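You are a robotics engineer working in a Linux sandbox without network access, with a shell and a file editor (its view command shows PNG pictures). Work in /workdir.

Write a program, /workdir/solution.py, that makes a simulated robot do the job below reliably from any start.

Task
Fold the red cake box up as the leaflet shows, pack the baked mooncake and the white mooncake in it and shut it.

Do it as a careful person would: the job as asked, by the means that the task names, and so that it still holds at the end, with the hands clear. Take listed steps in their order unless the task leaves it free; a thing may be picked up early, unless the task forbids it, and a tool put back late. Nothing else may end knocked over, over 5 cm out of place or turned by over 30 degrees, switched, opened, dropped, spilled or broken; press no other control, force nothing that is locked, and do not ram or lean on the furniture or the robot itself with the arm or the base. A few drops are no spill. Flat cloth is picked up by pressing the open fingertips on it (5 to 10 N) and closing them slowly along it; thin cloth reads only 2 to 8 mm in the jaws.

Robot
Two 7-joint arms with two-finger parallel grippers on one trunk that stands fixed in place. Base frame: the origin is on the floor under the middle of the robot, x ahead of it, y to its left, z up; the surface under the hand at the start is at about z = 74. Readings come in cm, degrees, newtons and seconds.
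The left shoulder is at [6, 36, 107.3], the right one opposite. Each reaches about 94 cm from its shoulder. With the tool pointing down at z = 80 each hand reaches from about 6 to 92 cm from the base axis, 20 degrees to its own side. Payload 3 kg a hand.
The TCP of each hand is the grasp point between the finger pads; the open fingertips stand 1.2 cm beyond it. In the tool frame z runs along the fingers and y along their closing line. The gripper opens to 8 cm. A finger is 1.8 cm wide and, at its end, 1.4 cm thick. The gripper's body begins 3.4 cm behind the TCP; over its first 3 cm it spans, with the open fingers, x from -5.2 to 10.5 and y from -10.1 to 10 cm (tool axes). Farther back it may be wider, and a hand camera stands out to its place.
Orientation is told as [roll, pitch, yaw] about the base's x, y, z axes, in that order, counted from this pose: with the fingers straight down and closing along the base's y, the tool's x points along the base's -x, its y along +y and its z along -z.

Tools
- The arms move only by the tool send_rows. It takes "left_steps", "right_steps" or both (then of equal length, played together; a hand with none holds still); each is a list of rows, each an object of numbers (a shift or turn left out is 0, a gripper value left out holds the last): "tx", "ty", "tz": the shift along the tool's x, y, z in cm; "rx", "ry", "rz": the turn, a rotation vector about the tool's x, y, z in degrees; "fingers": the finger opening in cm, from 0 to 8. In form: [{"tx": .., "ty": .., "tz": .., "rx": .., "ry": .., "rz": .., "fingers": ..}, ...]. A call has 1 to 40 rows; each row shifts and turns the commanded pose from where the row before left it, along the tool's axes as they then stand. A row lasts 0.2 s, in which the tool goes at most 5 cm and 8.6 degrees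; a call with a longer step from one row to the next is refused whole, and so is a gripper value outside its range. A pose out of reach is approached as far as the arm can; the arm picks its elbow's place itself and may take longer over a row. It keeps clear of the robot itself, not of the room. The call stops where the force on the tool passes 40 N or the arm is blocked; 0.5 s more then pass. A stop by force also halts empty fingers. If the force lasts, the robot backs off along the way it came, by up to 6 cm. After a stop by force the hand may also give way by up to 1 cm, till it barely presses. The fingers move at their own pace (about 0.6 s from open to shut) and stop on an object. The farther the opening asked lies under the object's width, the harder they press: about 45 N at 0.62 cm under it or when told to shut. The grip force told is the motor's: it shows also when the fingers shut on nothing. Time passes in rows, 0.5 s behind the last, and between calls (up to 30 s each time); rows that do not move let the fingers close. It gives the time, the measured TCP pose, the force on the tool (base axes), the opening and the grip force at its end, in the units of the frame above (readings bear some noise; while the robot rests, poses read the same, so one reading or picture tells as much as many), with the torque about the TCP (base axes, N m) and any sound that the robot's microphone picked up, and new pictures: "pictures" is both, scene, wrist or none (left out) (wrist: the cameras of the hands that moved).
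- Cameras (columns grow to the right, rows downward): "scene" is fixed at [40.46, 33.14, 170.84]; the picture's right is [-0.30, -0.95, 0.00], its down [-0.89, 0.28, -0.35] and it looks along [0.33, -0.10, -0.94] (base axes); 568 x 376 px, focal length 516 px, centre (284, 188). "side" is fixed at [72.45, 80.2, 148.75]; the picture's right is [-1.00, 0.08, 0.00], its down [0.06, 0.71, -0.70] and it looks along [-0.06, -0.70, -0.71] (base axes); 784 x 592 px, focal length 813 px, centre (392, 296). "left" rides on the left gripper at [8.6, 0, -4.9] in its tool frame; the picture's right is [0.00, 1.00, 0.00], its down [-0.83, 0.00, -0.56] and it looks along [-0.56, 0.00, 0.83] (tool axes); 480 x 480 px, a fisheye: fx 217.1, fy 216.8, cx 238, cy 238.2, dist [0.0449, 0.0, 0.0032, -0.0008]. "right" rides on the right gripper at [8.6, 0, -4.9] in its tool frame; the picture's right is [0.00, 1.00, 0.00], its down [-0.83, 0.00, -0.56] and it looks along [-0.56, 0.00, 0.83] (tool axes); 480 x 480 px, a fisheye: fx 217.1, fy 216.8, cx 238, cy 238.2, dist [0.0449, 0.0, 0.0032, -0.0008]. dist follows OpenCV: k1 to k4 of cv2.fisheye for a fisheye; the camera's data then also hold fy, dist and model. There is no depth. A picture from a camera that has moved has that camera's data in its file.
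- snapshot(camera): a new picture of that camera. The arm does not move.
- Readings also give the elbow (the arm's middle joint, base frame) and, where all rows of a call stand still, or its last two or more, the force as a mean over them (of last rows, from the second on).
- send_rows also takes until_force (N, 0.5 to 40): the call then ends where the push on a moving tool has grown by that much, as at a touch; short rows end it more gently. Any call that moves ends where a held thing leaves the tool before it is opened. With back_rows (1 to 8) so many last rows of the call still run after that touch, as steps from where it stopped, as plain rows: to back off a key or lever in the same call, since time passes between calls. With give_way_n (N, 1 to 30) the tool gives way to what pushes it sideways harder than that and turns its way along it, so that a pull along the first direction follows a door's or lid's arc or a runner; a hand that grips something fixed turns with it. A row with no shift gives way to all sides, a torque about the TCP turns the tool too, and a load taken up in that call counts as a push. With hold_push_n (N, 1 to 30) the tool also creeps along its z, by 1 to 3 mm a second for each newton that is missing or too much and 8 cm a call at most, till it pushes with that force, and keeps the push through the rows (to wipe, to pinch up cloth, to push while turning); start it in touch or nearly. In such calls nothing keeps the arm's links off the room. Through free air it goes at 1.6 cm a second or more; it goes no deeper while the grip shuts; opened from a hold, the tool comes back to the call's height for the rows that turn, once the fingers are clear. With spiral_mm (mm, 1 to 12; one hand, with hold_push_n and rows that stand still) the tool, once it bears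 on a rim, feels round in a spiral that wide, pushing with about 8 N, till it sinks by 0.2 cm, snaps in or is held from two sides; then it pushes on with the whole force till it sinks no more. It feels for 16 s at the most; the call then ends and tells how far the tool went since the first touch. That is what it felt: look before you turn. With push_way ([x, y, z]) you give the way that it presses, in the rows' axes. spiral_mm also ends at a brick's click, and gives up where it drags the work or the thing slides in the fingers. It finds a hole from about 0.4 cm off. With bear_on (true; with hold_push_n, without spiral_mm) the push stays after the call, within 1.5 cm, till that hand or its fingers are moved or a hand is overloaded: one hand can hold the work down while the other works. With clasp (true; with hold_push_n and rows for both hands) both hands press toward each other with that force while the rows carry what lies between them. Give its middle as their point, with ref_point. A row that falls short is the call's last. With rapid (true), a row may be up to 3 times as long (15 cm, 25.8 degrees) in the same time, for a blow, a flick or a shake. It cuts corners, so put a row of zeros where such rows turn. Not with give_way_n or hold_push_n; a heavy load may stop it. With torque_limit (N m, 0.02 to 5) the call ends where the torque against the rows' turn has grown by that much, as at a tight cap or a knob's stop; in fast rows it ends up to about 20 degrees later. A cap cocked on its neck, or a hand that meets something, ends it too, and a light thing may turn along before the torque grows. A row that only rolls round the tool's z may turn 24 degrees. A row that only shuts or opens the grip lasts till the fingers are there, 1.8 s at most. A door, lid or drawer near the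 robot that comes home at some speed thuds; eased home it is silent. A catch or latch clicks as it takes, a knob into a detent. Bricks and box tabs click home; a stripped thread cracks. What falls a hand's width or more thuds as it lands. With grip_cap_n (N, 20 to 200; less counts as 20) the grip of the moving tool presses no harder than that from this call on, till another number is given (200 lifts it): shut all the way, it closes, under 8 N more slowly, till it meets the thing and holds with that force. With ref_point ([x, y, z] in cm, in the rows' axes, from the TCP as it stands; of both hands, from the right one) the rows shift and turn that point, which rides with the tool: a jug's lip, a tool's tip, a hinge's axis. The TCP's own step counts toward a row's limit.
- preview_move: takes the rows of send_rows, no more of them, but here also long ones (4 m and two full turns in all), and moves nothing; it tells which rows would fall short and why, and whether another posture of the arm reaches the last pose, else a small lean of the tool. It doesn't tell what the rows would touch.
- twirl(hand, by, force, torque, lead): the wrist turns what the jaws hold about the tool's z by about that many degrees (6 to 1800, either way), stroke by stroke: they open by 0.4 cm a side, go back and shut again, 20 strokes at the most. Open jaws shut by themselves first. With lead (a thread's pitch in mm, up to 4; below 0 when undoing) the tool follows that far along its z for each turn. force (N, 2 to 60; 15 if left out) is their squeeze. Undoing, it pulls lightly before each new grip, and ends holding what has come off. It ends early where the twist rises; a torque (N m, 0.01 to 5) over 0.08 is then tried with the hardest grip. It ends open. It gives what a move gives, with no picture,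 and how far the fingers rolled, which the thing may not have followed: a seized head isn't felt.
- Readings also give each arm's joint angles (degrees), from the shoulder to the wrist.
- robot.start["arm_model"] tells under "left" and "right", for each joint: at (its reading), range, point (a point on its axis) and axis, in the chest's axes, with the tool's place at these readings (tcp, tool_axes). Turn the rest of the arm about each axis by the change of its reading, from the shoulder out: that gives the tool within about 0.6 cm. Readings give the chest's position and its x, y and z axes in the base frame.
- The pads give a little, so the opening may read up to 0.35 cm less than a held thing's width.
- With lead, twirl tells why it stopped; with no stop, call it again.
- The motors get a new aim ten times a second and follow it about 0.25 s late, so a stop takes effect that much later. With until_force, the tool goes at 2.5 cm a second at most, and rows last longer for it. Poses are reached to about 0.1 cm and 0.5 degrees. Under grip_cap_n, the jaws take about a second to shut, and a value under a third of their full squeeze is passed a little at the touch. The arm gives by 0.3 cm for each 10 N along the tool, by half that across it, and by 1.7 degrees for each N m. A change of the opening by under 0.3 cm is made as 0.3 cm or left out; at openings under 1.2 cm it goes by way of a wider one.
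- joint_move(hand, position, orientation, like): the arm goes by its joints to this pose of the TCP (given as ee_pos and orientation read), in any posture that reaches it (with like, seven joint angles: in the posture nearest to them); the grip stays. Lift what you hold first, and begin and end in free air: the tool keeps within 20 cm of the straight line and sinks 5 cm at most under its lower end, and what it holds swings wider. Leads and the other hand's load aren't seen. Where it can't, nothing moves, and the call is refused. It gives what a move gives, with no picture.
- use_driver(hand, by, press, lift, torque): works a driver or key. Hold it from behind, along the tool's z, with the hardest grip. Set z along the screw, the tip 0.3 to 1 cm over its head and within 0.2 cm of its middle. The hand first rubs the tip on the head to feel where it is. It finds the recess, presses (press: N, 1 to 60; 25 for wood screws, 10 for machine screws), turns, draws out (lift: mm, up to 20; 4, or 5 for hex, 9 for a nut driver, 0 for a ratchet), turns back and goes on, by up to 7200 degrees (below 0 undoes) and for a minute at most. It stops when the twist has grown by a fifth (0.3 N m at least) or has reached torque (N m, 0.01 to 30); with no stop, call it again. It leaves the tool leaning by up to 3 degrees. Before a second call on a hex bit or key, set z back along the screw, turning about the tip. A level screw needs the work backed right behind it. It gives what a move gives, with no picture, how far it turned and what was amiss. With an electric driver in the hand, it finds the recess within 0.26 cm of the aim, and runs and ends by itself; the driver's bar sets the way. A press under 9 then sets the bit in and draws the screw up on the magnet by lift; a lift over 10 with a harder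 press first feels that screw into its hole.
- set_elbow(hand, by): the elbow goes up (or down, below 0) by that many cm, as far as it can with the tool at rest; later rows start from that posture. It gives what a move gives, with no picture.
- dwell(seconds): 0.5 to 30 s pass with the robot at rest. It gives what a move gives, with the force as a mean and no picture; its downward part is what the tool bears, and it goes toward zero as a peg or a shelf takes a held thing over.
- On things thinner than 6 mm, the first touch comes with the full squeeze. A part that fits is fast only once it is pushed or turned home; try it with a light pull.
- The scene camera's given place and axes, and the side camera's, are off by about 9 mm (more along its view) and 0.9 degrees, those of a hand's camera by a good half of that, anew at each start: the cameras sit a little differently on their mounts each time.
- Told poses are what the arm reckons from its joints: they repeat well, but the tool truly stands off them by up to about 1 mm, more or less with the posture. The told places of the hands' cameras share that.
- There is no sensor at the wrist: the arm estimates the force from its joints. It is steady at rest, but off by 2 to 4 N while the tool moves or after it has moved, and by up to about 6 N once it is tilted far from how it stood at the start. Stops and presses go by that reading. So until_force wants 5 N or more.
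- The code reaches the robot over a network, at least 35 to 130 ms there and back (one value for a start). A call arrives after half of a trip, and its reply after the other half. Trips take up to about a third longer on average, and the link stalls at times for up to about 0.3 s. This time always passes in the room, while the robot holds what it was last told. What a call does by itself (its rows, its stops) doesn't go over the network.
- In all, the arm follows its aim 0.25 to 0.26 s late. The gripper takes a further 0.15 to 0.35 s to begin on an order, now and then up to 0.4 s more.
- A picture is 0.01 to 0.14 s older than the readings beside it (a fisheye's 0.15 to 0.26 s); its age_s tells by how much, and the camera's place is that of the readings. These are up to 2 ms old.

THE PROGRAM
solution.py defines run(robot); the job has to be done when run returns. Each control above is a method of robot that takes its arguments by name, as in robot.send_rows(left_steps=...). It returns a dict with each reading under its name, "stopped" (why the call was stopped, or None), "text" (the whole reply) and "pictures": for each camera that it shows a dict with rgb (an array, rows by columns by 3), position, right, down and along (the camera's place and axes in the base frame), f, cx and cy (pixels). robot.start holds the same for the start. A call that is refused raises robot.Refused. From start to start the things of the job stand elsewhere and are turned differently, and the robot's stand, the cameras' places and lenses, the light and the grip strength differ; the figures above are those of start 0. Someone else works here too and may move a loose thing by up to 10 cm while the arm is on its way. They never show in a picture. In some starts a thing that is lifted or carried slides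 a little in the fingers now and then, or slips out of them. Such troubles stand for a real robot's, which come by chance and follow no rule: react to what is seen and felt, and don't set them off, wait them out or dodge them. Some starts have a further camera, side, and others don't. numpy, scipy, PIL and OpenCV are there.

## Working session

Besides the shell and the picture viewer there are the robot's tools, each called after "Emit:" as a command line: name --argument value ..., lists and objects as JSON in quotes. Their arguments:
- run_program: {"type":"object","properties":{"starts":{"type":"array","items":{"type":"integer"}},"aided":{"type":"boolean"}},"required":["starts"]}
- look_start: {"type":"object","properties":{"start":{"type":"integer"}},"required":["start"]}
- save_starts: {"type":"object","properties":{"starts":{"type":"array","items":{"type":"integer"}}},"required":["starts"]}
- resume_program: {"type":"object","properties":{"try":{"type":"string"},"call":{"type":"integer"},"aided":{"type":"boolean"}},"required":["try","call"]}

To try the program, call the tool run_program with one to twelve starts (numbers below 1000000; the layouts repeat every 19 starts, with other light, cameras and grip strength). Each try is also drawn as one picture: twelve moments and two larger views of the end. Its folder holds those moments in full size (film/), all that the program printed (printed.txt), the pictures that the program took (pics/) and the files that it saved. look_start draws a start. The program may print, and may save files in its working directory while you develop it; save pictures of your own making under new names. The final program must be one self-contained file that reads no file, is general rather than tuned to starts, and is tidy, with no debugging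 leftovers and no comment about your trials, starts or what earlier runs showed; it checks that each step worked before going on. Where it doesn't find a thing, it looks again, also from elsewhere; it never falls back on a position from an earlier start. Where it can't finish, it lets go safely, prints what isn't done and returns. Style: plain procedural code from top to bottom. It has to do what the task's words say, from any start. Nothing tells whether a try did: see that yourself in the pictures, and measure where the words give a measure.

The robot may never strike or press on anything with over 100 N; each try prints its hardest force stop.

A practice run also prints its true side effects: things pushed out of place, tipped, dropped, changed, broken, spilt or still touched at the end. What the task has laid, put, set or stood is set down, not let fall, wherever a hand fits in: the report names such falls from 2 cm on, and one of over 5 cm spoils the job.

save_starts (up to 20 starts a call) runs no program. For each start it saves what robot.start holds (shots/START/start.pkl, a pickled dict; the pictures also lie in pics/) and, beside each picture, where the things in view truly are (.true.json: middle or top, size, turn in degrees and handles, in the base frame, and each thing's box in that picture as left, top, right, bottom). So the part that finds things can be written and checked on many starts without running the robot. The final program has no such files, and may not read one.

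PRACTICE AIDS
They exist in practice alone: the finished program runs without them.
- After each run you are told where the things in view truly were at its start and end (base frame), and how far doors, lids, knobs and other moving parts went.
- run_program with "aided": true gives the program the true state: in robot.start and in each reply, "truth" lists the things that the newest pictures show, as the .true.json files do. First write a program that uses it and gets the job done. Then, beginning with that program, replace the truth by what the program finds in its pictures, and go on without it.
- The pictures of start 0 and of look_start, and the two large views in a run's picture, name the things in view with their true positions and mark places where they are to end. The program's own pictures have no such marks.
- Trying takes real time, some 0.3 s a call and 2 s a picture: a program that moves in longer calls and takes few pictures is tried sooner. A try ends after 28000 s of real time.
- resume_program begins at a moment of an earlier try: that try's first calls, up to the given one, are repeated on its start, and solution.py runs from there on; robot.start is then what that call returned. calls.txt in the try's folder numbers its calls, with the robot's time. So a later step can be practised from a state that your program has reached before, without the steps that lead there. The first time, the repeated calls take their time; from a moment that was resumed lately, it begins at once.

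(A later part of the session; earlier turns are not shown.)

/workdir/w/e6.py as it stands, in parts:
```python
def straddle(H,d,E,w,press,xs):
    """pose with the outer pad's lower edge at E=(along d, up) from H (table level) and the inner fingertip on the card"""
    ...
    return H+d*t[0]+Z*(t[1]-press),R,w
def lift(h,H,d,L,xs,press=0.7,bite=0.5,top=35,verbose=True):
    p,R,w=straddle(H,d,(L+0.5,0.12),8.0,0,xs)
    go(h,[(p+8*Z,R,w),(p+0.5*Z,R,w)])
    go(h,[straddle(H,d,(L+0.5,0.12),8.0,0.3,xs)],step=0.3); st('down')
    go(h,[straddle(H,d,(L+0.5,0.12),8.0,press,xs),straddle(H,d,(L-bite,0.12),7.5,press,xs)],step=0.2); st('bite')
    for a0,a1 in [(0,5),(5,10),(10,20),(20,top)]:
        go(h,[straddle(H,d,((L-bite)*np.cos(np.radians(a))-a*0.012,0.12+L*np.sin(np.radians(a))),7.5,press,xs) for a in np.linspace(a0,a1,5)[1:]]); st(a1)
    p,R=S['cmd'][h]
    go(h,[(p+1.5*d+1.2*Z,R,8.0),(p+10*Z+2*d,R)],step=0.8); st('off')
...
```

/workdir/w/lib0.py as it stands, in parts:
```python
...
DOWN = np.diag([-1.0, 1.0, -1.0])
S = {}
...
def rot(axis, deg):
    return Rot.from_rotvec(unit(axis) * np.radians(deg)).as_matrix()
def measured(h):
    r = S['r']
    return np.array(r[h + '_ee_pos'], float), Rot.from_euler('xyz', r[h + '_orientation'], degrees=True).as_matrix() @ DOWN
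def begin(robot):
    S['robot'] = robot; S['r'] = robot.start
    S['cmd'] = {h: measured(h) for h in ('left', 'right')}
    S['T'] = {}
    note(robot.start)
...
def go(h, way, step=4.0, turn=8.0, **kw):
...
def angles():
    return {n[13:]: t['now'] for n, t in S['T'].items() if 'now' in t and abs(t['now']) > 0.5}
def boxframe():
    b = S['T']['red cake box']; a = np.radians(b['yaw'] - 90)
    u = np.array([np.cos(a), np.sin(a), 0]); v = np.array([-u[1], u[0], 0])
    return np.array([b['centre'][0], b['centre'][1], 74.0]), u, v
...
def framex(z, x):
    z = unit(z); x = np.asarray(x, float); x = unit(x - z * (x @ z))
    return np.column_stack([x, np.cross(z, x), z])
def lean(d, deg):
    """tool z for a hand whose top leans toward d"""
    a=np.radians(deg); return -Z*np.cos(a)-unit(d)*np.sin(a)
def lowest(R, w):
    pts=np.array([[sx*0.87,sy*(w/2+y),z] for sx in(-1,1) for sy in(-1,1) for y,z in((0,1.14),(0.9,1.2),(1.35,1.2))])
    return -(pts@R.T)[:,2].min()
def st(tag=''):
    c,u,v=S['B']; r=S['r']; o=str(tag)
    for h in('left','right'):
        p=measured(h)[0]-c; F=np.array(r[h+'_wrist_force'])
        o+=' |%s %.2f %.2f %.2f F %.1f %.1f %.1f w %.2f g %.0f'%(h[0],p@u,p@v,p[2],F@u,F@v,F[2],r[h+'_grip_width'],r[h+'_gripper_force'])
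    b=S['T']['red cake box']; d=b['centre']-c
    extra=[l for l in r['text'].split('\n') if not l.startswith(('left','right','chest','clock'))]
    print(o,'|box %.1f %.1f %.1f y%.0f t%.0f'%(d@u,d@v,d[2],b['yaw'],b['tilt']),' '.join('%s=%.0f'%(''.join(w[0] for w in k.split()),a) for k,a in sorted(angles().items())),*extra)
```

Emit:
run_program --starts '[13]' --aided true

```text
start 13: the program ran to its end; ended at 45 s after 25 calls; force stops 1, the hardest at 40 N; side effects: none; picture: runs/008_start13/film.png
truly, at the start (base frame, cm): red cake box middle [49.4, -31.2, 74.1], turned 94.0 degrees; baked mooncake middle [90.2, -31.5, 76.1], turned 7.0 degrees; red cake box inside top [49.2, -31.2, 74.3], turned 94.0 degrees; white mooncake middle [81.4, -29.5, 76.1], turned 7.0 degrees; red cake box back wall middle [40.3, -31.8, 74.1], turned to -0.0 degrees (shut 90.0, open 0.0); red cake box lid middle [31.8, -32.4, 74.1], turned to -0.0 degrees (shut 90.0, open 0.0); red cake box left lid wing middle [32.2, -42.4, 74.1], turned to 0.0 degrees (shut 90.0, open 0.0); red cake box left back ear middle [41.2, -42.8, 74.1], turned to 0.0 degrees (shut 90.0, open 0.0); red cake box lid flap middle [23.7, -33.0, 74.1], turned to 0.0 degrees (shut 90.0, open 0.0); red cake box right lid wing middle [30.8, -22.5, 74.1], turned to 0.0 degrees (shut 90.0, open 0.0); red cake box left side middle [50.2, -42.2, 74.1], turned to 0.0 degrees (shut 90.0, open 0.0); red cake box right back ear middle [39.6, -20.8, 74.1], turned to 0.0 degrees (shut 90.0, open 0.0); red cake box right side middle [48.6, -20.1, 74.1], turned to 0.0 degrees (shut 90.0, open 0.0); red cake box front wall middle [58.4, -30.5, 74.1], turned to -0.0 degrees (shut 90.0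, open 0.0); red cake box left front ear middle [59.4, -41.5, 74.1], turned to -0.0 degrees (shut 90.0, open 0.0); red cake box wall top middle [61.2, -30.3, 74.1], turned to -0.0 degrees (shut 90.0, open 0.0)
truly, at the end (base frame, cm): red cake box middle [48.3, -31.2, 74.2], turned 94.0 degrees; baked mooncake middle [90.2, -31.5, 76.1], turned 7.0 degrees; red cake box inside top [48.1, -31.2, 74.3], turned 94.0 degrees; white mooncake middle [81.4, -29.5, 76.1], turned 7.0 degrees; red cake box inner wall middle [62.8, -30.1, 74.2], turned to 0.1 degrees (shut 90.0, open 0.0); red cake box wall top middle [60.1, -30.3, 74.2], turned to 0.4 degrees (shut 90.0, open 0.0); red cake box front wall middle [57.4, -30.5, 74.2], turned to 0.0 degrees (shut 90.0, open 0.0); red cake box left front ear middle [58.3, -41.6, 74.2], turned to 0.1 degrees (shut 90.0, open 0.0); red cake box right front ear middle [56.7, -19.5, 74.2], turned to -0.0 degrees (shut 90.0, open 0.0); red cake box left side middle [49.1, -42.2, 74.2], turned to 0.0 degrees (shut 90.0, open 0.0); red cake box right side middle [47.5, -20.2, 74.2], turned to 0.7 degrees (shut 90.0, open 0.0); red cake box back wall middle [39.3, -31.9, 74.2], turned to -0.0 degrees (shut 90.0, open 0.0); cake board middle [85.8, -30.5, 74.4], turned 77.0 degrees; red cake box left back ear middle [40.1, -42.9, 74.2], turned to 0.0 degrees (shut 90.0, open 0.0); red cake box right back ear middle [38.5, -20.9, 74.2], turned to 0.0 degrees (shut 90.0, open 0.0); cake box leaflet middle [56.8, -61.5, 87.3], turned -162.0 degrees
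truly, parts that move: red cake box back wall turns from 90 (shut) to 0 (open) degrees: -0 at the start, -0.1 to -0 on the way, -0 at the end; red cake box lid turns from 90 (shut) to 0 (open) degrees: -0 at the start, -0 to -0 on the way, 0 at the end; red cake box left lid wing turns from 90 (shut) to 0 (open) degrees: 0 at the start, 0 to 0 on the way, 0 at the end; red cake box left back ear turns from 90 (shut) to 0 (open) degrees: 0 at the start, 0 to 0 on the way, 0 at the end; red cake box lid flap turns from 90 (shut) to 0 (open) degrees: 0 at the start, 0 to 0 on the way, 0 at the end; red cake box right lid wing turns from 90 (shut) to 0 (open) degrees: 0 at the start, 0 to 0 on the way, 0 at the end; red cake box left side turns from 90 (shut) to 0 (open) degrees: 0 at the start, 0 to 0 on the way, 0 at the end; red cake box right back ear turns from 90 (shut) to 0 (open) degrees: 0 at the start, 0 to 0 on the way, 0 at the end
2 0.1 y94 t0 rs=1
off |l -0.52 56.39 30.98 F -1.3 0.2 -1.1 w 8.00 g 0 |r -0.02 9.87 12.09 F -0.5 0.8 -0.4 w 8.00 g 0 |box -0.1 -1.1 0.2 y94 t0 rs=1
down |l -0.46 57.50 30.99 F -0.4 -0.7 -0.2 w 8.00 g 0 |r 0.00 -10.11 1.38 F -2.7 -1.3 10.7 w 8.00 g 0 |box 0.0 0.0 0.1 y94 t0 rs=1
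bite |l -0.47 57.50 30.99 F -1.3 -0.6 0.0 w 8.00 g 0 |r 0.09 -9.76 1.36 F -2.5 -7.1 16.7 w 7.48 g 0 |box 0.1 0.1 0.1 y94 t0 rs=1
5 |l -0.46 57.50 30.99 F -1.4 0.2 -0.4 w 8.00 g 0 |r 0.13 -9.56 1.51 F -1.3 -5.4 13.7 w 7.42 g 0 |box 0.1 0.2 0.1 y94 t0 rs=1
10 |l -0.46 57.51 30.98 F -1.2 -0.1 -0.1 w 8.00 g 0 |r 0.11 -9.40 1.71 F 0.1 -6.1 12.3 w 7.42 g 0 |box 0.1 0.3 0.1 y94 t0 rs=1
20 |l -0.46 57.50 30.99 F -1.3 0.4 -0.3 w 8.00 g 0 |r 0.12 -8.95 2.11 F -1.1 -3.8 13.2 w 7.42 g 0 |box 0.1 0.6 0.1 y94 t0 rs=1
35 |l -0.46 57.49 30.99 F -1.8 0.2 -0.2 w 8.00 g 0 |r 0.16 -8.24 2.75 F 0.1 -5.1 12.5 w 7.39 g 0 |box 0.2 1.0 0.1 y94 t0 rs=1
off |l -0.43 57.49 30.97 F -1.5 0.1 0.2 w 8.00 g 0 |r -0.03 -10.09 12.31 F -1.0 0.6 -0.5 w 8.00 g 0 |box 0.1 1.1 0.2 y94 t0 rs=1
down |l -0.55 56.41 30.99 F -0.8 0.3 -0.9 w 8.00 g 0 |r 13.30 -0.05 1.38 F -4.3 -0.2 9.8 w 8.00 g 0 |box 0.0 0.0 0.2 y94 t0 rs=1
  stopped right stopped in row 5 (right hand): the force on the tool passed its limit at 40 N (the readings are from after the stop); the commanded pose is now the measured one
bite |l -0.52 56.39 30.98 F -1.1 0.2 -1.2 w 8.00 g 0 |r 13.33 -0.05 1.40 F -0.4 0.6 1.2 w 7.51 g 0 |box 0.2 -0.0 0.2 y94 t0 rs=1 stops so far: 1, the hardest at 40 N stopped in row 5 (right hand): the force on the tool passed its limit at 40 N (the readings are from after the stop); the commanded pose is now the measured one
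5 |l -0.53 56.41 30.98 F -1.6 0.5 -1.0 w 8.00 g 0 |r 12.67 -0.01 1.56 F 4.8 -1.0 14.0 w 7.45 g 0 |box -0.4 0.0 0.2 y94 t0 rs=1 stops so far: 1, the hardest at 40 N
10 |l -0.54 56.42 30.98 F -0.6 1.0 -0.7 w 8.00 g 0 |r 12.47 -0.01 1.71 F 3.5 -0.1 14.4 w 7.45 g 0 |box -0.5 0.0 0.2 y94 t0 rs=1 stops so far: 1, the hardest at 40 N
20 |l -0.54 56.41 30.98 F -0.5 1.4 -0.8 w 8.00 g 0 |r 12.09 0.01 2.14 F 4.3 1.3 11.7 w 7.42 g 0 |box -0.7 0.0 0.2 y94 t0 rs=1 stops so far: 1, the hardest at 40 N
35 |l -0.53 56.41 30.98 F -0.2 0.9 -1.1 w 8.00 g 0 |r 11.29 -0.01 2.68 F 3.1 0.9 12.5 w 7.42 g 0 |box -1.3 0.1 0.2 y94 t0 rs=1 stops so far: 1, the hardest at 40 N
off |l -0.52 56.39 30.98 F 0.8 -0.6 -0.8 w 8.00 g 0 |r 13.12 -0.04 12.17 F -0.6 -0.1 -0.3 w 8.00 g 0 |box -1.1 0.1 0.2 y94 t0 rs=1 stops so far: 1, the hardest at 40 N
```

```bash
cd /workdir; head -7 runs/008_start13/printed.txt | sed 's/|l [^|]*//'
```

```text
down |r 0.03 9.94 1.39 F -2.8 -1.8 8.1 w 8.00 g 0 |box 0.0 0.0 0.1 y94 t0 
bite |r 0.14 9.72 1.37 F -5.0 9.7 19.1 w 7.51 g 0 |box -0.0 -0.1 0.1 y94 t0 
5 |r 0.20 9.30 1.49 F -2.4 6.2 14.3 w 7.48 g 0 |box 0.1 -0.5 0.1 y94 t0 rs=1
10 |r 0.18 9.15 1.71 F -2.0 5.7 14.0 w 7.42 g 0 |box 0.1 -0.5 0.1 y94 t0 rs=1
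20 |r 0.16 8.75 2.11 F -0.6 5.9 10.4 w 7.42 g 0 |box 0.1 -0.7 0.1 y94 t0 rs=1
35 |r 0.14 8.04 2.68 F -1.6 5.5 13.0 w 7.39 g 0 |box 0.0 -1.2 0.1 y94 t0 rs=1
off |r -0.02 9.87 12.09 F -0.5 0.8 -0.4 w 8.00 g 0 |box -0.1 -1.1 0.2 y94 t0 rs=1
```

```bash
cd /workdir; python3 - <<'E'
s=open('w/lib0.py').read()
s=s.replace("for h in('left','right'):\n        p=measured","for h in S.get('show',('left','right')):\n        p=measured").replace("l.startswith(('left','right','chest','clock'))","l.startswith(('left','right','chest','clock','stops so'))")
open('w/lib0.py','w').write(s)
s=open('w/e6.py').read()
s=s[:s.index('def lift')]+'''
def lift(h,H,d,L,xs,press=0.5,ws=(7.0,7.0,6.7,6.7,6.4,6.1),top=35):
    p,R,w=straddle(H,d,(L+0.4,0.12),8.0,0,xs)
    go(h,[(p+8*Z,R,w),(p+0.5*Z,R,w)])
    go(h,[straddle(H,d,(L+0.4,0.12),8.0,press,xs)],step=0.3); st('down')
    go(h,[straddle(H,d,(L-0.1,0.12),ws[0],press,xs)]*5,step=0.2); st('bite')
    for (a0,a1),w in zip([(0,5),(5,10),(10,17),(17,25),(25,top)],ws[1:]):
        go(h,[straddle(H,d,((L-0.1)*np.cos(np.radians(a)),0.12+L*np.sin(np.radians(a))),w,press,xs) for a in np.linspace(a0,a1,4)[1:]]); st(a1)
    p,R=S['cmd'][h]
    go(h,[(p+0.5*d+1.2*Z,R,8.0),(p+10*Z+2*d,R)],step=0.8); st('off')
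def run(robot):
    begin(robot); S['show']=['right']
    S['B']=c,u,v=boxframe()
    P=lambda a,b,z: c+a*u+b*v+z*Z
    go('left',[([45,25,105],DOWN)])
    lift('right',P(0,8.65,0),v,4.82,1)
    S['B']=c,u,v=boxframe()
    lift('right',P(0,-8.65,0),-v,4.82,-1,press=0.8,ws=(7.2,7.2,7.2,6.9,6.9,6.6))
    S['B']=c,u,v=boxframe()
    lift('right',P(12.16,0,0),u,4.55,1)
'''
open('w/e6.py','w').write(s)
E
cat w/lib0.py w/e6.py > solution.py
```

```text
(no output)
```

Emit:
run_program --starts '[13]' --aided true

```text
start 13: the program ran to its end; ended at 48 s after 28 calls; force stops 0; side effects: none; picture: runs/009_start13/film.png
truly, at the start (base frame, cm): red cake box middle [49.4, -31.2, 74.1], turned 94.0 degrees; baked mooncake middle [90.2, -31.5, 76.1], turned 7.0 degrees; red cake box inside top [49.2, -31.2, 74.3], turned 94.0 degrees; white mooncake middle [81.4, -29.5, 76.1], turned 7.0 degrees; red cake box back wall middle [40.3, -31.8, 74.1], turned to -0.0 degrees (shut 90.0, open 0.0); red cake box lid middle [31.8, -32.4, 74.1], turned to -0.0 degrees (shut 90.0, open 0.0); red cake box left lid wing middle [32.2, -42.4, 74.1], turned to 0.0 degrees (shut 90.0, open 0.0); red cake box left back ear middle [41.2, -42.8, 74.1], turned to 0.0 degrees (shut 90.0, open 0.0); red cake box lid flap middle [23.7, -33.0, 74.1], turned to 0.0 degrees (shut 90.0, open 0.0); red cake box right lid wing middle [30.8, -22.5, 74.1], turned to 0.0 degrees (shut 90.0, open 0.0); red cake box left side middle [50.2, -42.2, 74.1], turned to 0.0 degrees (shut 90.0, open 0.0); red cake box right back ear middle [39.6, -20.8, 74.1], turned to 0.0 degrees (shut 90.0, open 0.0); red cake box right side middle [48.6, -20.1, 74.1], turned to 0.0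 degrees (shut 90.0, open 0.0); red cake box front wall middle [58.4, -30.5, 74.1], turned to -0.0 degrees (shut 90.0, open 0.0); red cake box left front ear middle [59.4, -41.5, 74.1], turned to -0.0 degrees (shut 90.0, open 0.0); red cake box wall top middle [61.2, -30.3, 74.1], turned to -0.0 degrees (shut 90.0, open 0.0)
truly, at the end (base frame, cm): red cake box middle [49.3, -31.5, 74.2], turned 94.0 degrees; baked mooncake middle [90.2, -31.5, 76.1], turned 7.0 degrees; red cake box inside top [49.1, -31.5, 74.3], turned 94.0 degrees; white mooncake middle [81.4, -29.5, 76.1], turned 7.0 degrees; red cake box inner wall middle [63.8, -30.6, 74.2], turned to 0.1 degrees (shut 90.0, open 0.0); red cake box wall top middle [61.1, -30.7, 74.2], turned to 0.3 degrees (shut 90.0, open 0.0); red cake box front wall middle [58.3, -30.9, 74.2], turned to 0.0 degrees (shut 90.0, open 0.0); red cake box left front ear middle [59.3, -41.9, 74.3], turned to 0.0 degrees (shut 90.0, open 0.0); red cake box right front ear middle [57.8, -19.9, 74.2], turned to 0.1 degrees (shut 90.0, open 0.0); red cake box left side middle [50.0, -42.6, 74.3], turned to 4.5 degrees (shut 90.0, open 0.0); red cake box right side middle [48.5, -20.5, 74.2], turned to 0.0 degrees (shut 90.0, open 0.0); cake board middle [85.8, -30.5, 74.4], turned 77.0 degrees; red cake box back wall middle [40.2, -32.1, 74.2], turned to -0.0 degrees (shut 90.0, open 0.0); red cake box left back ear middle [41.0, -43.1, 74.3], turned to 0.1 degrees (shut 90.0, open 0.0); red cake box right back ear middle [39.5, -21.1, 74.2], turned to 0.0 degrees (shut 90.0, open 0.0); cake box leaflet middle [56.8, -61.5, 87.3], turned -162.0 degrees
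truly, parts that move: red cake box back wall turns from 90 (shut) to 0 (open) degrees: -0 at the start, -0.1 to -0 on the way, -0 at the end; red cake box lid turns from 90 (shut) to 0 (open) degrees: -0 at the start, -0 to -0 on the way, 0 at the end; red cake box left lid wing turns from 90 (shut) to 0 (open) degrees: 0 at the start, 0 to 0 on the way, 0 at the end; red cake box left back ear turns from 90 (shut) to 0 (open) degrees: 0 at the start, 0 to 0.1 on the way, 0.1 at the end; red cake box lid flap turns from 90 (shut) to 0 (open) degrees: 0 at the start, 0 to 0 on the way, 0 at the end; red cake box right lid wing turns from 90 (shut) to 0 (open) degrees: 0 at the start, 0 to 0 on the way, 0 at the end; red cake box left side turns from 90 (shut) to 0 (open) degrees: 0 at the start, 0 to 21.4 on the way, 4.5 at the end; red cake box right back ear turns from 90 (shut) to 0 (open) degrees: 0 at the start, 0 to 0 on the way, 0 at the end
down |r 0.04 9.86 1.38 F -2.7 -1.6 12.1 w 8.00 g 0 |box 0.0 0.0 0.1 y94 t0 
bite |r 0.05 9.83 1.38 F -2.9 -2.3 13.2 w 6.96 g 0 |box -0.1 -0.3 0.1 y94 t0 
5 |r 0.05 9.80 1.54 F -2.1 -0.3 11.1 w 6.99 g 1 |box -0.1 -0.3 0.1 y94 t0 
10 |r 0.11 9.76 1.72 F -1.0 -1.6 10.4 w 6.70 g 0 |box -0.0 -0.2 0.1 y94 t0 
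17 |r 0.05 9.65 2.03 F -1.0 2.7 9.1 w 6.67 g 0 |box -0.0 -0.1 0.1 y94 t0 
25 |r 0.08 9.46 2.38 F -0.2 -0.6 9.7 w 6.38 g 0 |box -0.1 0.0 0.1 y94 t0 
35 |r 0.07 9.19 2.79 F 0.1 1.1 8.5 w 6.03 g 0 |box -0.1 0.1 0.1 y94 t0 
off |r -0.04 11.19 12.42 F -0.3 -0.4 -1.1 w 8.00 g 0 |box -0.0 -0.3 0.2 y94 t0 
down |r 0.01 -9.89 1.37 F -5.4 1.0 20.9 w 8.00 g 0 |box 0.0 0.0 0.1 y94 t0 
bite |r 0.11 -9.95 1.39 F -3.4 0.1 20.5 w 7.31 g 5 |box -0.0 -0.2 0.1 y94 t0 
5 |r 0.09 -9.89 1.47 F -3.7 -4.3 19.3 w 7.31 g 5 |box -0.0 -0.2 0.1 y94 t0 ls=2
10 |r 0.10 -9.83 1.69 F -2.0 -4.4 16.9 w 7.28 g 4 |box -0.0 -0.1 0.1 y94 t0 ls=7
17 |r 0.12 -9.67 1.98 F -2.1 -3.8 15.8 w 7.22 g 12 |box -0.0 -0.1 0.1 y94 t0 ls=14
25 |r 0.10 -9.50 2.33 F -0.9 -4.9 15.6 w 7.13 g 8 |box -0.0 -0.1 0.1 y94 t0 ls=21
35 |r 0.12 -9.05 2.73 F -2.4 -0.4 16.5 w 6.55 g 0 |box 0.1 -0.2 0.1 y94 t0 ls=4
off |r -0.03 -10.99 12.22 F -1.0 -0.0 0.6 w 7.97 g 0 |box 0.0 0.0 0.2 y94 t0 ls=4
down |r 13.22 -0.04 1.39 F -4.3 0.0 11.3 w 8.00 g 1 |box 0.0 0.0 0.2 y94 t0 ls=4
bite |r 13.30 -0.02 1.39 F -1.9 0.6 8.8 w 6.99 g 0 |box 0.0 0.0 0.2 y94 t0 ls=4
5 |r 13.24 -0.00 1.56 F 0.4 -1.6 8.7 w 6.99 g 0 |box 0.0 0.0 0.2 y94 t0 ls=4
10 |r 13.14 -0.02 1.71 F -3.0 0.9 7.5 w 6.70 g 1 |box 0.1 -0.0 0.2 y94 t0 ls=4
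17 |r 13.03 -0.02 2.03 F -1.6 -0.6 7.6 w 6.70 g 0 |box 0.1 -0.0 0.2 y94 t0 ls=4
25 |r 12.83 -0.02 2.39 F -2.6 -0.2 8.2 w 6.41 g 0 |box 0.2 -0.0 0.2 y94 t0 ls=4
35 |r 12.65 -0.02 2.78 F -0.4 -0.1 8.1 w 6.06 g 0 |box 0.4 -0.0 0.2 y94 t0 ls=4
off |r 14.51 0.02 12.44 F -1.2 -1.4 0.7 w 7.97 g 0 |box -0.1 0.0 0.2 y94 t0 ls=4
```

```bash
cd /workdir
python3 - <<'E'
s=open('w/e6.py').read()
s=s[:s.index('def lift')]+'''
def lift(h,name,H,d,L,xs,press=0.6,s=0.9,top=40,drag=0.6,extra=0.0):
    w0=L+s+0.5+1.6
    p,R,w=straddle(H,d,(L+0.5,0.0),w0,0,xs)
    go(h,[(p+8*Z,R,w),(p+0.6*Z,R,w)])
    go(h,[straddle(H,d,(L+0.5,0.0),w0,press,xs),straddle(H,d,(L,0.0),w0-0.5,press,xs)],step=0.3)
    way=[]
    for k in range(1,6):
        way+=[straddle(H,d,(L-0.05*k,0.05*k),w0-0.5-0.32*k,press,xs)]*2
    go(h,way); st('bite')
    w=w0-2.1
    for a0,a1 in [(2,15),(15,top)]:
        go(h,[straddle(H,d,(L*np.cos(np.radians(a))-0.25-drag*a/top,0.12+L*np.sin(np.radians(a))),w-(extra if a>15 else 0),press,xs) for a in np.linspace(a0,a1,8)[1:]]); st(a1)
    p,R=S['cmd'][h]
    go(h,[(p+0.5*d+1.2*Z,R,8.0),(p+10*Z+2*d,R)],step=0.8); print('==',name,press,s,extra,angles().get(name))
def run(robot):
    begin(robot); S['show']=['right']
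    P=lambda a,b,z: S['B'][0]+a*S['B'][1]+b*S['B'][2]+z*Z
    go('left',[([45,35,105],DOWN)]); go('right',[(measured('right')[0]*[1,1,0]+108*Z,DOWN),([50,-15,108],DOWN)])
    S['B']=c,u,v=boxframe()
    lift('right','right side',P(0,8.65,0),v,4.82,1)
    S['B']=c,u,v=boxframe()
    lift('right','left side',P(0,-8.65,0),-v,4.82,-1,press=0.9)
    S['B']=c,u,v=boxframe()
    lift('right','inner wall',P(12.16,0,0),u,4.55,1)
    S['B']=c,u,v=boxframe()
    lift('right','right lid wing',P(-19,8.2,0),v,3.95,1,press=0.45)
    S['B']=c,u,v=boxframe()
    lift('right','left lid wing',P(-19,-8.2,0),-v,3.95,-1,press=0.6,extra=0.3)
    S['B']=c,u,v=boxframe()
    lift('right','lid flap',P(-23.75,0,0),-u,3.95,-1,press=0.7)
'''
open('w/e6.py','w').write(s)
E
cat w/lib0.py w/e6.py > solution.py
```

```text
(no output)
```

Emit:
run_program --starts '[4,11]' --aided true

```text
start 4: the program ran to its end; ended at 96 s after 38 calls; force stops 4, the hardest at 40 N; side effects: none; picture: runs/010_start4/film.png
truly, at the start (base frame, cm): red cake box middle [59.8, -20.6, 74.1], turned 71.0 degrees; baked mooncake middle [86.9, -19.0, 76.1], turned 99.0 degrees; red cake box inside top [59.7, -20.5, 74.3], turned 71.0 degrees; white mooncake middle [85.2, -27.8, 76.1], turned 99.0 degrees; cake box leaflet middle [57.9, -48.3, 87.3], turned -174.0 degrees; red cake box left side middle [56.3, -31.1, 74.1], turned to 0.0 degrees (shut 90.0, open 0.0); red cake box left front ear middle [65.0, -34.0, 74.1], turned to -0.0 degrees (shut 90.0, open 0.0); red cake box left back ear middle [47.7, -28.2, 74.1], turned to 0.0 degrees (shut 90.0, open 0.0); red cake box front wall middle [68.4, -23.5, 74.1], turned to -0.0 degrees (shut 90.0, open 0.0); red cake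 box left lid wing middle [39.6, -24.3, 74.1], turned to 0.0 degrees (shut 90.0, open 0.0); red cake box wall top middle [71.0, -24.4, 74.1], turned to -0.0 degrees (shut 90.0, open 0.0); red cake box back wall middle [51.2, -17.7, 74.1], turned to -0.0 degrees (shut 90.0, open 0.0); red cake box inner wall middle [73.6, -25.3, 74.1], turned to 0.0 degrees (shut 90.0, open 0.0); red cake box right lid wing middle [46.1, -5.4, 74.1], turned to 0.0 degrees (shut 90.0, open 0.0); red cake box lid flap middle [35.5, -12.3, 74.1], turned to 0.0 degrees (shut 90.0, open 0.0); red cake box lid middle [43.1, -14.9, 74.1], turned to -0.0 degrees (shut 90.0, open 0.0)
truly, at the end (base frame, cm): red cake box middle [60.4, -20.7, 74.2], turned 72.0 degrees; baked mooncake middle [86.9, -19.0, 76.1], turned 99.0 degrees; red cake box inside top [60.2, -20.7, 74.3], turned 72.0 degrees; white mooncake middle [85.2, -27.8, 76.1], turned 99.0 degrees; red cake box lid flap middle [35.9, -12.9, 74.4], turned to 7.9 degrees (shut 90.0, open 0.0); red cake box lid middle [43.6, -15.4, 74.1], turned to 0.0 degrees (shut 90.0, open 0.0); red cake box left lid wing middle [40.3, -24.8, 74.5], turned to 12.1 degrees (shut 90.0, open 0.0); red cake box right lid wing middle [46.3, -5.8, 74.2], turned to 1.0 degrees (shut 90.0, open 0.0); red cake box back wall middle [51.7, -18.0, 74.2], turned to 0.0 degrees (shut 90.0, open 0.0); red cake box right back ear middle [55.1, -7.5, 74.2], turned to -0.0 degrees (shut 90.0, open 0.0); red cake box left back ear middle [48.4, -28.5, 74.2], turned to 0.0 degrees (shut 90.0, open 0.0); red cake box right side middle [63.7, -10.2, 74.2], turned to 0.8 degrees (shut 90.0, open 0.0); red cake box left side middle [57.0, -31.3, 74.2], turned to 0.1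 degrees (shut 90.0, open 0.0); red cake box front wall middle [69.0, -23.5, 74.2], turned to -0.0 degrees (shut 90.0, open 0.0); red cake box right front ear middle [72.5, -13.0, 74.2], turned to -0.0 degrees (shut 90.0, open 0.0); red cake box left front ear middle [65.8, -34.1, 74.2], turned to 0.2 degrees (shut 90.0, open 0.0)
truly, parts that move: red cake box left side turns from 90 (shut) to 0 (open) degrees: 0 at the start, 0 to 11.4 on the way, 0.1 at the end; red cake box left front ear turns from 90 (shut) to 0 (open) degrees: -0 at the start, -0 to 0.3 on the way, 0.2 at the end; red cake box left back ear turns from 90 (shut) to 0 (open) degrees: 0 at the start, 0 to 0 on the way, 0 at the end; red cake box front wall turns from 90 (shut) to 0 (open) degrees: -0 at the start, -0 to 0.1 on the way, -0 at the end; red cake box left lid wing turns from 90 (shut) to 0 (open) degrees: 0 at the start, 0 to 35.1 on the way, 12.1 at the end; red cake box wall top turns from 90 (shut) to 0 (open) degrees: -0 at the start, -0 to 6.8 on the way, 0.2 at the end; red cake box back wall turns from 90 (shut) to 0 (open) degrees: -0 at the start, -0.1 to -0 on the way, 0 at the end; red cake box inner wall turns from 90 (shut) to 0 (open) degrees: 0 at the start, 0 to 6.1 on the way, -0 at the end
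x -0.0 -0.5 0.1 y71 t0 rs=1
40 |r 0.10 8.60 3.01 F 0.2 2.5 9.3 w 5.60 g 0 |box -0.0 -1.2 0.1 y71 t0 rs=1
== right side 0.6 0.9 0.0 1.0
  stopped right stopped in row 6 (right hand): the force on the tool passed its limit at 40 N (the readings are from after the stop); the commanded pose is now the measured one
bite |r 0.18 -10.30 1.37 F -4.3 -3.9 23.7 w 6.06 g 15 |box 0.1 0.0 0.1 y71 t0 rs=1
15 |r 0.23 -9.95 1.86 F -3.0 -7.0 18.9 w 5.88 g 8 |box 0.1 0.3 0.1 y71 t0 ls=11 rs=1
40 |r 0.25 -8.53 2.84 F -0.5 -7.9 19.6 w 5.52 g 0 |box 0.2 1.0 0.1 y71 t0 rs=1
== left side 0.9 0.9 0.0 None
bite |r 13.78 0.07 1.41 F -4.9 -3.0 13.2 w 5.60 g 6 |box -0.2 0.0 0.2 y71 t0 iw=1 rs=1 wt=1
15 |r 13.49 0.08 1.95 F 3.1 -0.1 8.8 w 5.54 g 4 |box -0.2 0.0 0.2 y71 t0 iw=6 rs=1 wt=7
40 |r 12.06 0.04 2.91 F 3.0 -1.2 9.6 w 5.38 g 0 |box -0.9 -0.0 0.2 y71 t0 rs=1
== inner wall 0.6 0.9 0.0 None
bite |r -19.01 9.47 1.40 F -2.6 -4.5 17.0 w 4.90 g 2 |box 0.1 -0.1 0.2 y72 t0 rlw=1 rs=1
15 |r -18.98 9.21 1.87 F -1.5 3.2 12.1 w 4.78 g 0 |box 0.1 -0.1 0.2 y72 t0 rlw=1 rs=1
40 |r -18.95 7.90 2.72 F -0.8 3.4 12.0 w 4.76 g 0 |box 0.3 -0.8 0.2 y72 t0 rlw=1 rs=1
== right lid wing 0.45 0.9 0.0 1.0
  stopped right stopped in row 5 (right hand): the force on the tool passed its limit at 40 N (the readings are from after the stop); the commanded pose is now the measured one
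bite |r -18.92 -9.55 1.37 F -0.8 -2.5 19.8 w 5.16 g 13 |box 0.1 0.0 0.2 y73 t0 rlw=1 rs=1
15 |r -18.93 -9.15 1.79 F 1.4 -6.9 16.1 w 5.12 g 10 |box 0.0 0.2 0.2 y73 t0 llw=12 rlw=1 rs=1
40 |r -18.98 -8.02 2.65 F 0.6 -8.1 21.4 w 4.64 g 5 |box 0.1 0.8 0.2 y73 t0 llw=35 rlw=1 rs=1
== left lid wing 0.6 0.9 0.3 12.1
  stopped right stopped in row 6 (right hand): the force on the tool passed its limit at 40 N (the readings are from after the stop); the commanded pose is now the measured one
  stopped right stopped in row 3 (right hand): the force on the tool passed its limit at 40 N (the readings are from after the stop); the commanded pose is now the measured one
bite |r -24.71 -0.03 1.46 F 0.0 -0.4 0.3 w 6.60 g 0 |box 0.3 -0.1 0.2 y72 t0 llw=12 rlw=1 rs=1 stopped in row 3 (right hand): the force on the tool passed its limit at 40 N (the readings are from after the stop); the commanded pose is now the measured one
15 |r -24.58 0.02 1.79 F -7.2 -4.2 22.1 w 5.06 g 7 |box 0.4 -0.1 0.2 y72 t0 llw=12 lf=11 rlw=1 rs=1
40 |r -23.38 0.13 2.61 F -8.2 -2.2 20.7 w 4.72 g 0 |box 0.9 -0.0 0.2 y72 t0 llw=12 lf=8 rlw=1 rs=1
== lid flap 0.7 0.9 0.0 7.9

start 11: the program ran to its end; ended at 97 s after 38 calls; force stops 3, the hardest at 40 N; side effects: none; picture: runs/010_start11/film.png
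truly, at the start (base frame, cm): red cake box middle [55.9, -6.9, 74.1], turned 107.0 degrees; baked mooncake middle [82.2, 5.3, 76.1], turned 122.0 degrees; red cake box inside top [55.8, -6.9, 74.3], turned 107.0 degrees; white mooncake middle [84.1, -3.5, 76.1], turned 122.0 degrees; red cake box left back ear middle [50.6, -20.1, 74.1], turned to 0.0 degrees (shut 90.0, open 0.0); red cake box left lid wing middle [41.8, -21.8, 74.1], turned to 0.0 degrees (shut 90.0, open 0.0); cake box leaflet middle [67.4, -36.9, 87.3], turned -167.0 degrees; red cake box left side middle [59.2, -17.4, 74.1], turned to 0.0 degrees (shut 90.0, open 0.0); red cake box back wall middle [47.3, -9.6, 74.1], turned to -0.0 degrees (shut 90.0, open 0.0); red cake box lid middle [39.1, -12.1, 74.1], turned to -0.0 degrees (shut 90.0, open 0.0); red cake box right side middle [52.6, 3.7, 74.1], turned to 0.0 degrees (shut 90.0, open 0.0); red cake box right front ear middle [61.4, 6.5, 74.1], turned to -0.0 degrees (shut 90.0, open 0.0); red cake box lid flap middle [31.4, -14.6, 74.1], turned to 0.0 degrees (shut 90.0, open 0.0); red cake box right back ear middle [44.0, 1.0, 74.1], turned to 0.0 degrees (shut 90.0, open 0.0); red cake box left front ear middle [68.1, -14.6, 74.1], turned to -0.0 degrees (shut 90.0, open 0.0); red cake box right lid wing middle [35.8, -2.7, 74.1], turned to 0.0 degrees (shut 90.0, open 0.0)
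truly, at the end (base frame, cm): red cake box middle [55.8, -6.8, 74.2], turned 108.0 degrees; baked mooncake middle [82.2, 5.3, 76.1], turned 122.0 degrees; red cake box inside top [55.6, -6.8, 74.3], turned 108.0 degrees; white mooncake middle [84.1, -3.5, 76.1], turned 122.0 degrees; red cake box lid flap middle [31.2, -14.6, 74.2], turned to 0.2 degrees (shut 90.0, open 0.0); red cake box lid middle [39.0, -12.1, 74.1], turned to 0.0 degrees (shut 90.0, open 0.0); red cake box left lid wing middle [41.7, -21.7, 74.6], turned to 14.5 degrees (shut 90.0, open 0.0); red cake box right lid wing middle [35.7, -2.7, 74.3], turned to 5.8 degrees (shut 90.0, open 0.0); red cake box back wall middle [47.1, -9.5, 74.2], turned to -0.0 degrees (shut 90.0, open 0.0); red cake box left back ear middle [50.5, -20.0, 74.2], turned to 0.0 degrees (shut 90.0, open 0.0); red cake box right back ear middle [43.8, 1.0, 74.2], turned to 0.0 degrees (shut 90.0, open 0.0); red cake box left side middle [59.1, -17.3, 74.2], turned to 0.0 degrees (shut 90.0, open 0.0); red cake box right side middle [52.4, 3.8, 74.2], turned to 0.0 degrees (shut 90.0, open 0.0); red cake box front wall middle [64.4, -4.0, 74.2], turned to -0.0 degrees (shut 90.0, open 0.0); red cake box left front ear middle [67.9, -14.5, 74.2], turned to 0.0 degrees (shut 90.0, open 0.0); red cake box right front ear middle [61.2, 6.6, 74.2], turned to 0.0 degrees (shut 90.0, open 0.0)
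truly, parts that move: red cake box left back ear turns from 90 (shut) to 0 (open) degrees: 0 at the start, 0 to 0.1 on the way, 0 at the end; red cake box left lid wing turns from 90 (shut) to 0 (open) degrees: 0 at the start, 0 to 37.7 on the way, 14.5 at the end; red cake box left side turns from 90 (shut) to 0 (open) degrees: 0 at the start, 0 to 0.1 on the way, 0 at the end; red cake box back wall turns from 90 (shut) to 0 (open) degrees: -0 at the start, -0.1 to -0 on the way, -0 at the end; red cake box lid turns from 90 (shut) to 0 (open) degrees: -0 at the start, -0 to 0.1 on the way, 0 at the end; red cake box right side turns from 90 (shut) to 0 (open) degrees: 0 at the start, 0 to 1.1 on the way, 0 at the end; red cake box right front ear turns from 90 (shut) to 0 (open) degrees: -0 at the start, -0 to -0 on the way, 0 at the end; red cake box lid flap turns from 90 (shut) to 0 (open) degrees: 0 at the start, 0 to 11.6 on the way, 0.2 at the end
.7 w 6.01 g 7 |box 0.1 -0.0 0.1 y107 t0 rs=1
15 |r 0.13 9.87 1.98 F -3.8 3.4 6.4 w 5.64 g 0 |box 0.0 -0.3 0.1 y107 t0 
40 |r 0.13 8.52 3.01 F -1.8 6.9 7.8 w 5.53 g 0 |box 0.0 -0.9 0.1 y107 t0 
== right side 0.6 0.9 0.0 None
bite |r 0.15 -10.42 1.39 F -4.4 -2.0 17.4 w 6.34 g 13 |box 0.2 -0.2 0.1 y107 t0 
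  stopped right stopped in row 7 (right hand): the force on the tool passed its limit at 40 N (the readings are from after the stop); the commanded pose is now the measured one
15 |r 0.31 -10.08 2.03 F -0.6 -0.3 0.3 w 6.22 g 0 |box 0.1 0.5 0.1 y107 t0  stopped in row 7 (right hand): the force on the tool passed its limit at 40 N (the readings are from after the stop); the commanded pose is now the measured one
40 |r 0.22 -8.62 2.86 F -0.0 -4.8 15.9 w 5.44 g 0 |box 0.1 0.9 0.1 y107 t0 
== left side 0.9 0.9 0.0 None
bite |r 13.81 0.03 1.42 F -2.7 -1.2 9.0 w 5.71 g 7 |box -0.1 0.0 0.2 y107 t0 
15 |r 13.44 0.07 1.98 F 4.4 0.1 8.8 w 5.64 g 5 |box -0.2 -0.0 0.2 y107 t0 iw=6 wt=6
40 |r 12.02 0.04 2.91 F 2.6 -1.6 11.4 w 5.27 g 0 |box -0.9 -0.1 0.2 y107 t0 
== inner wall 0.6 0.9 0.0 None
bite |r -19.08 9.57 1.39 F -3.2 -0.4 14.9 w 5.38 g 11 |box 0.1 0.2 0.2 y107 t0 
15 |r -19.04 9.24 1.83 F -3.7 4.2 13.3 w 5.30 g 9 |box 0.1 0.1 0.2 y107 t0 rlw=12
40 |r -19.04 7.92 2.62 F -2.2 7.7 11.7 w 4.66 g 0 |box 0.2 -0.5 0.2 y107 t0 rlw=6
== right lid wing 0.45 0.9 0.0 5.8
  stopped right stopped in row 5 (right hand): the force on the tool passed its limit at 40 N (the readings are from after the stop); the commanded pose is now the measured one
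bite |r -19.05 -9.59 1.40 F -5.4 -4.6 22.0 w 5.40 g 12 |box -0.0 -0.1 0.2 y108 t0 rlw=6
15 |r -18.88 -9.13 1.84 F -5.0 -4.5 13.7 w 5.30 g 12 |box 0.2 0.3 0.2 y108 t0 llw=12 rlw=6
40 |r -18.81 -8.05 2.75 F -0.1 -9.1 17.9 w 4.80 g 5 |box 0.2 0.7 0.2 y108 t0 llw=38 rlw=6
== left lid wing 0.6 0.9 0.3 14.5
  stopped right stopped in row 3 (right hand): the force on the tool passed its limit at 40 N (the readings are from after the stop); the commanded pose is now the measured one
bite |r -24.70 -0.02 1.41 F -0.4 0.4 -2.4 w 6.50 g 0 |box 0.2 -0.1 0.2 y108 t0 llw=14 rlw=6 stopped in row 3 (right hand): the force on the tool passed its limit at 40 N (the readings are from after the stop); the commanded pose is now the measured one
15 |r -24.62 -0.00 1.78 F -8.4 0.5 16.5 w 5.36 g 12 |box 0.2 -0.1 0.2 y108 t0 llw=14 lf=12 rlw=6
40 |r -23.30 -0.01 2.58 F -9.2 4.3 13.9 w 4.54 g 0 |box 0.6 -0.1 0.2 y108 t0 llw=14 rlw=6
== lid flap 0.7 0.9 0.0 None
```

```bash
cd /workdir
cat >> w/lib0.py <<'E'
SH={'left':np.array([6,36.]),'right':np.array([6,-36.])}
def azim(h,p,R):
    """camera azimuth unwrapped into the wrist's range, and the lean"""
    k=np.cross(-Z,R[:,2]); s=np.linalg.norm(k); L=k/s*np.arctan2(s,-R[2,2]) if s>1e-9 else np.zeros(3)
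    x=Rot.from_rotvec(-L).apply(R[:,0]); a=np.degrees(np.arctan2(x[1],x[0]))
    r=p[:2]-SH[h]; mid=np.degrees(np.arctan2(r[1],r[0]))+(135 if h=='left' else 228)
    return (a-mid+180)%360-180+mid,L
def swing(h,q,Q,w,start=None):
    p,R=start or S['cmd'][h]; a,L=azim(h,p,R); b,M=azim(h,np.asarray(q,float),Q)
    n=int(abs(b-a)/45)+1; out=[]
    for t in np.arange(1,n+1)/n:
        c=np.radians(a+(b-a)*t)
        out.append((p+(q-p)*t,Rot.from_rotvec(L+(M-L)*t).as_matrix()@framex(-Z,[np.cos(c),np.sin(c),0]),w))
    return out
def travel(h,q,Q,w,up=12):
    p,R=S['cmd'][h]; z=max(p[2],74+up,q[2])
    a=np.array([p[0],p[1],z]); b=np.array([q[0],q[1],z])
    return go(h,[(a,R)]+swing(h,b,Q,w,(a,R))+[(q,Q,w)])
def park(h):
    travel(h,np.array([42,32 if h=='left' else -28,106.]),DOWN,8.0)
E
cat > w/e7.py <<'E'
def hold(h,q,away,press):
    R=framex(lean(away,8),away); z=74.3+lowest(R,8); q=np.array([q[0],q[1],z])
    travel(h,q+0.7*Z,R,8.0); go(h,[(q-press*Z,R)],step=0.3)
def lift(h,name,H,d,L,beta=15,w=5.0,top=45,bite=0.5,spiral=0.8,n=24):
    e=np.cross(Z,d)
    R=rot(Z,beta)@framex(-Z,d)
    sy=1 if R[:,1]@d>0 else -1            # the outer finger
    y=sy*R[:,1]
    R=rot(np.cross(Z,y),np.degrees(0.40/(w+2.2)))@R
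    k=R@np.array([-0.85,sy*w/2,1.14])
    low=lowest(R,w)
    def at(r,z): return H+d*r-k*[1,1,0]+Z*(low+z),R,w
    p=at(L+0.7,0.7); travel(h,*p)
    go(h,[at(L+0.7,-0.1),at(L-bite,-0.1)],step=0.15); st('bite')
    for a0,a1 in [(0,15),(15,top)]:
        go(h,[at(L*np.cos(np.radians(a))-bite-spiral*a/top,L*np.sin(np.radians(a))-0.1) for a in np.linspace(a0,a1,n//2+1)[1:]]); st(a1)
    p,R=S['cmd'][h]
    go(h,[(p+3*d,R),(p+10*Z+3*d,R)],step=1.5); print('==',name,beta,w,angles().get(name))
def run(robot):
    begin(robot)
    P=lambda a,b,z=0: S['B'][0]+a*S['B'][1]+b*S['B'][2]+z*Z
    go('right',[(measured('right')[0]*[1,1,0]+108*Z,DOWN)]); park('left'); park('right')
    def both(hh,q,away,press,h,*a,**k):
        hold(hh,q,away,press); lift(h,*a,**k)
        p,R=S['cmd'][hh]; go(hh,[(p+10*Z,R)])
        S['B']=boxframe()
    S['B']=c,u,v=boxframe()
    both('right',P(0,-6),-v,0.35,'left','right side',P(0,8.65),v,4.82)
    both('right',P(-18,-6),-v,0.35,'left','right lid wing',P(-19,8.2),v,3.95,beta=40,w=3.0)
    both('left',P(0,6),v,0.55,'right','left side',P(0,-8.65),-v,4.82,beta=-15)
    both('left',P(-18,6),v,0.35,'right','left lid wing',P(-19,-8.2),-v,3.95,beta=-25,w=3.0,n=14)
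    p,R=S['cmd']['right']; go('right',[(p+12*Z+8*v,R)]); park('right'); park('left')
    both('right',P(-4,0),-u,0.35,'left','inner wall',P(6.65,0),u,10.05,beta=15,top=35)
    park('left')
    both('right',P(-3,0),u,0.35,'left','lid flap',P(-23.75,0),-u,3.95,beta=15)
E
cat w/lib0.py w/e7.py > solution.py
```

```text
(no output)
```

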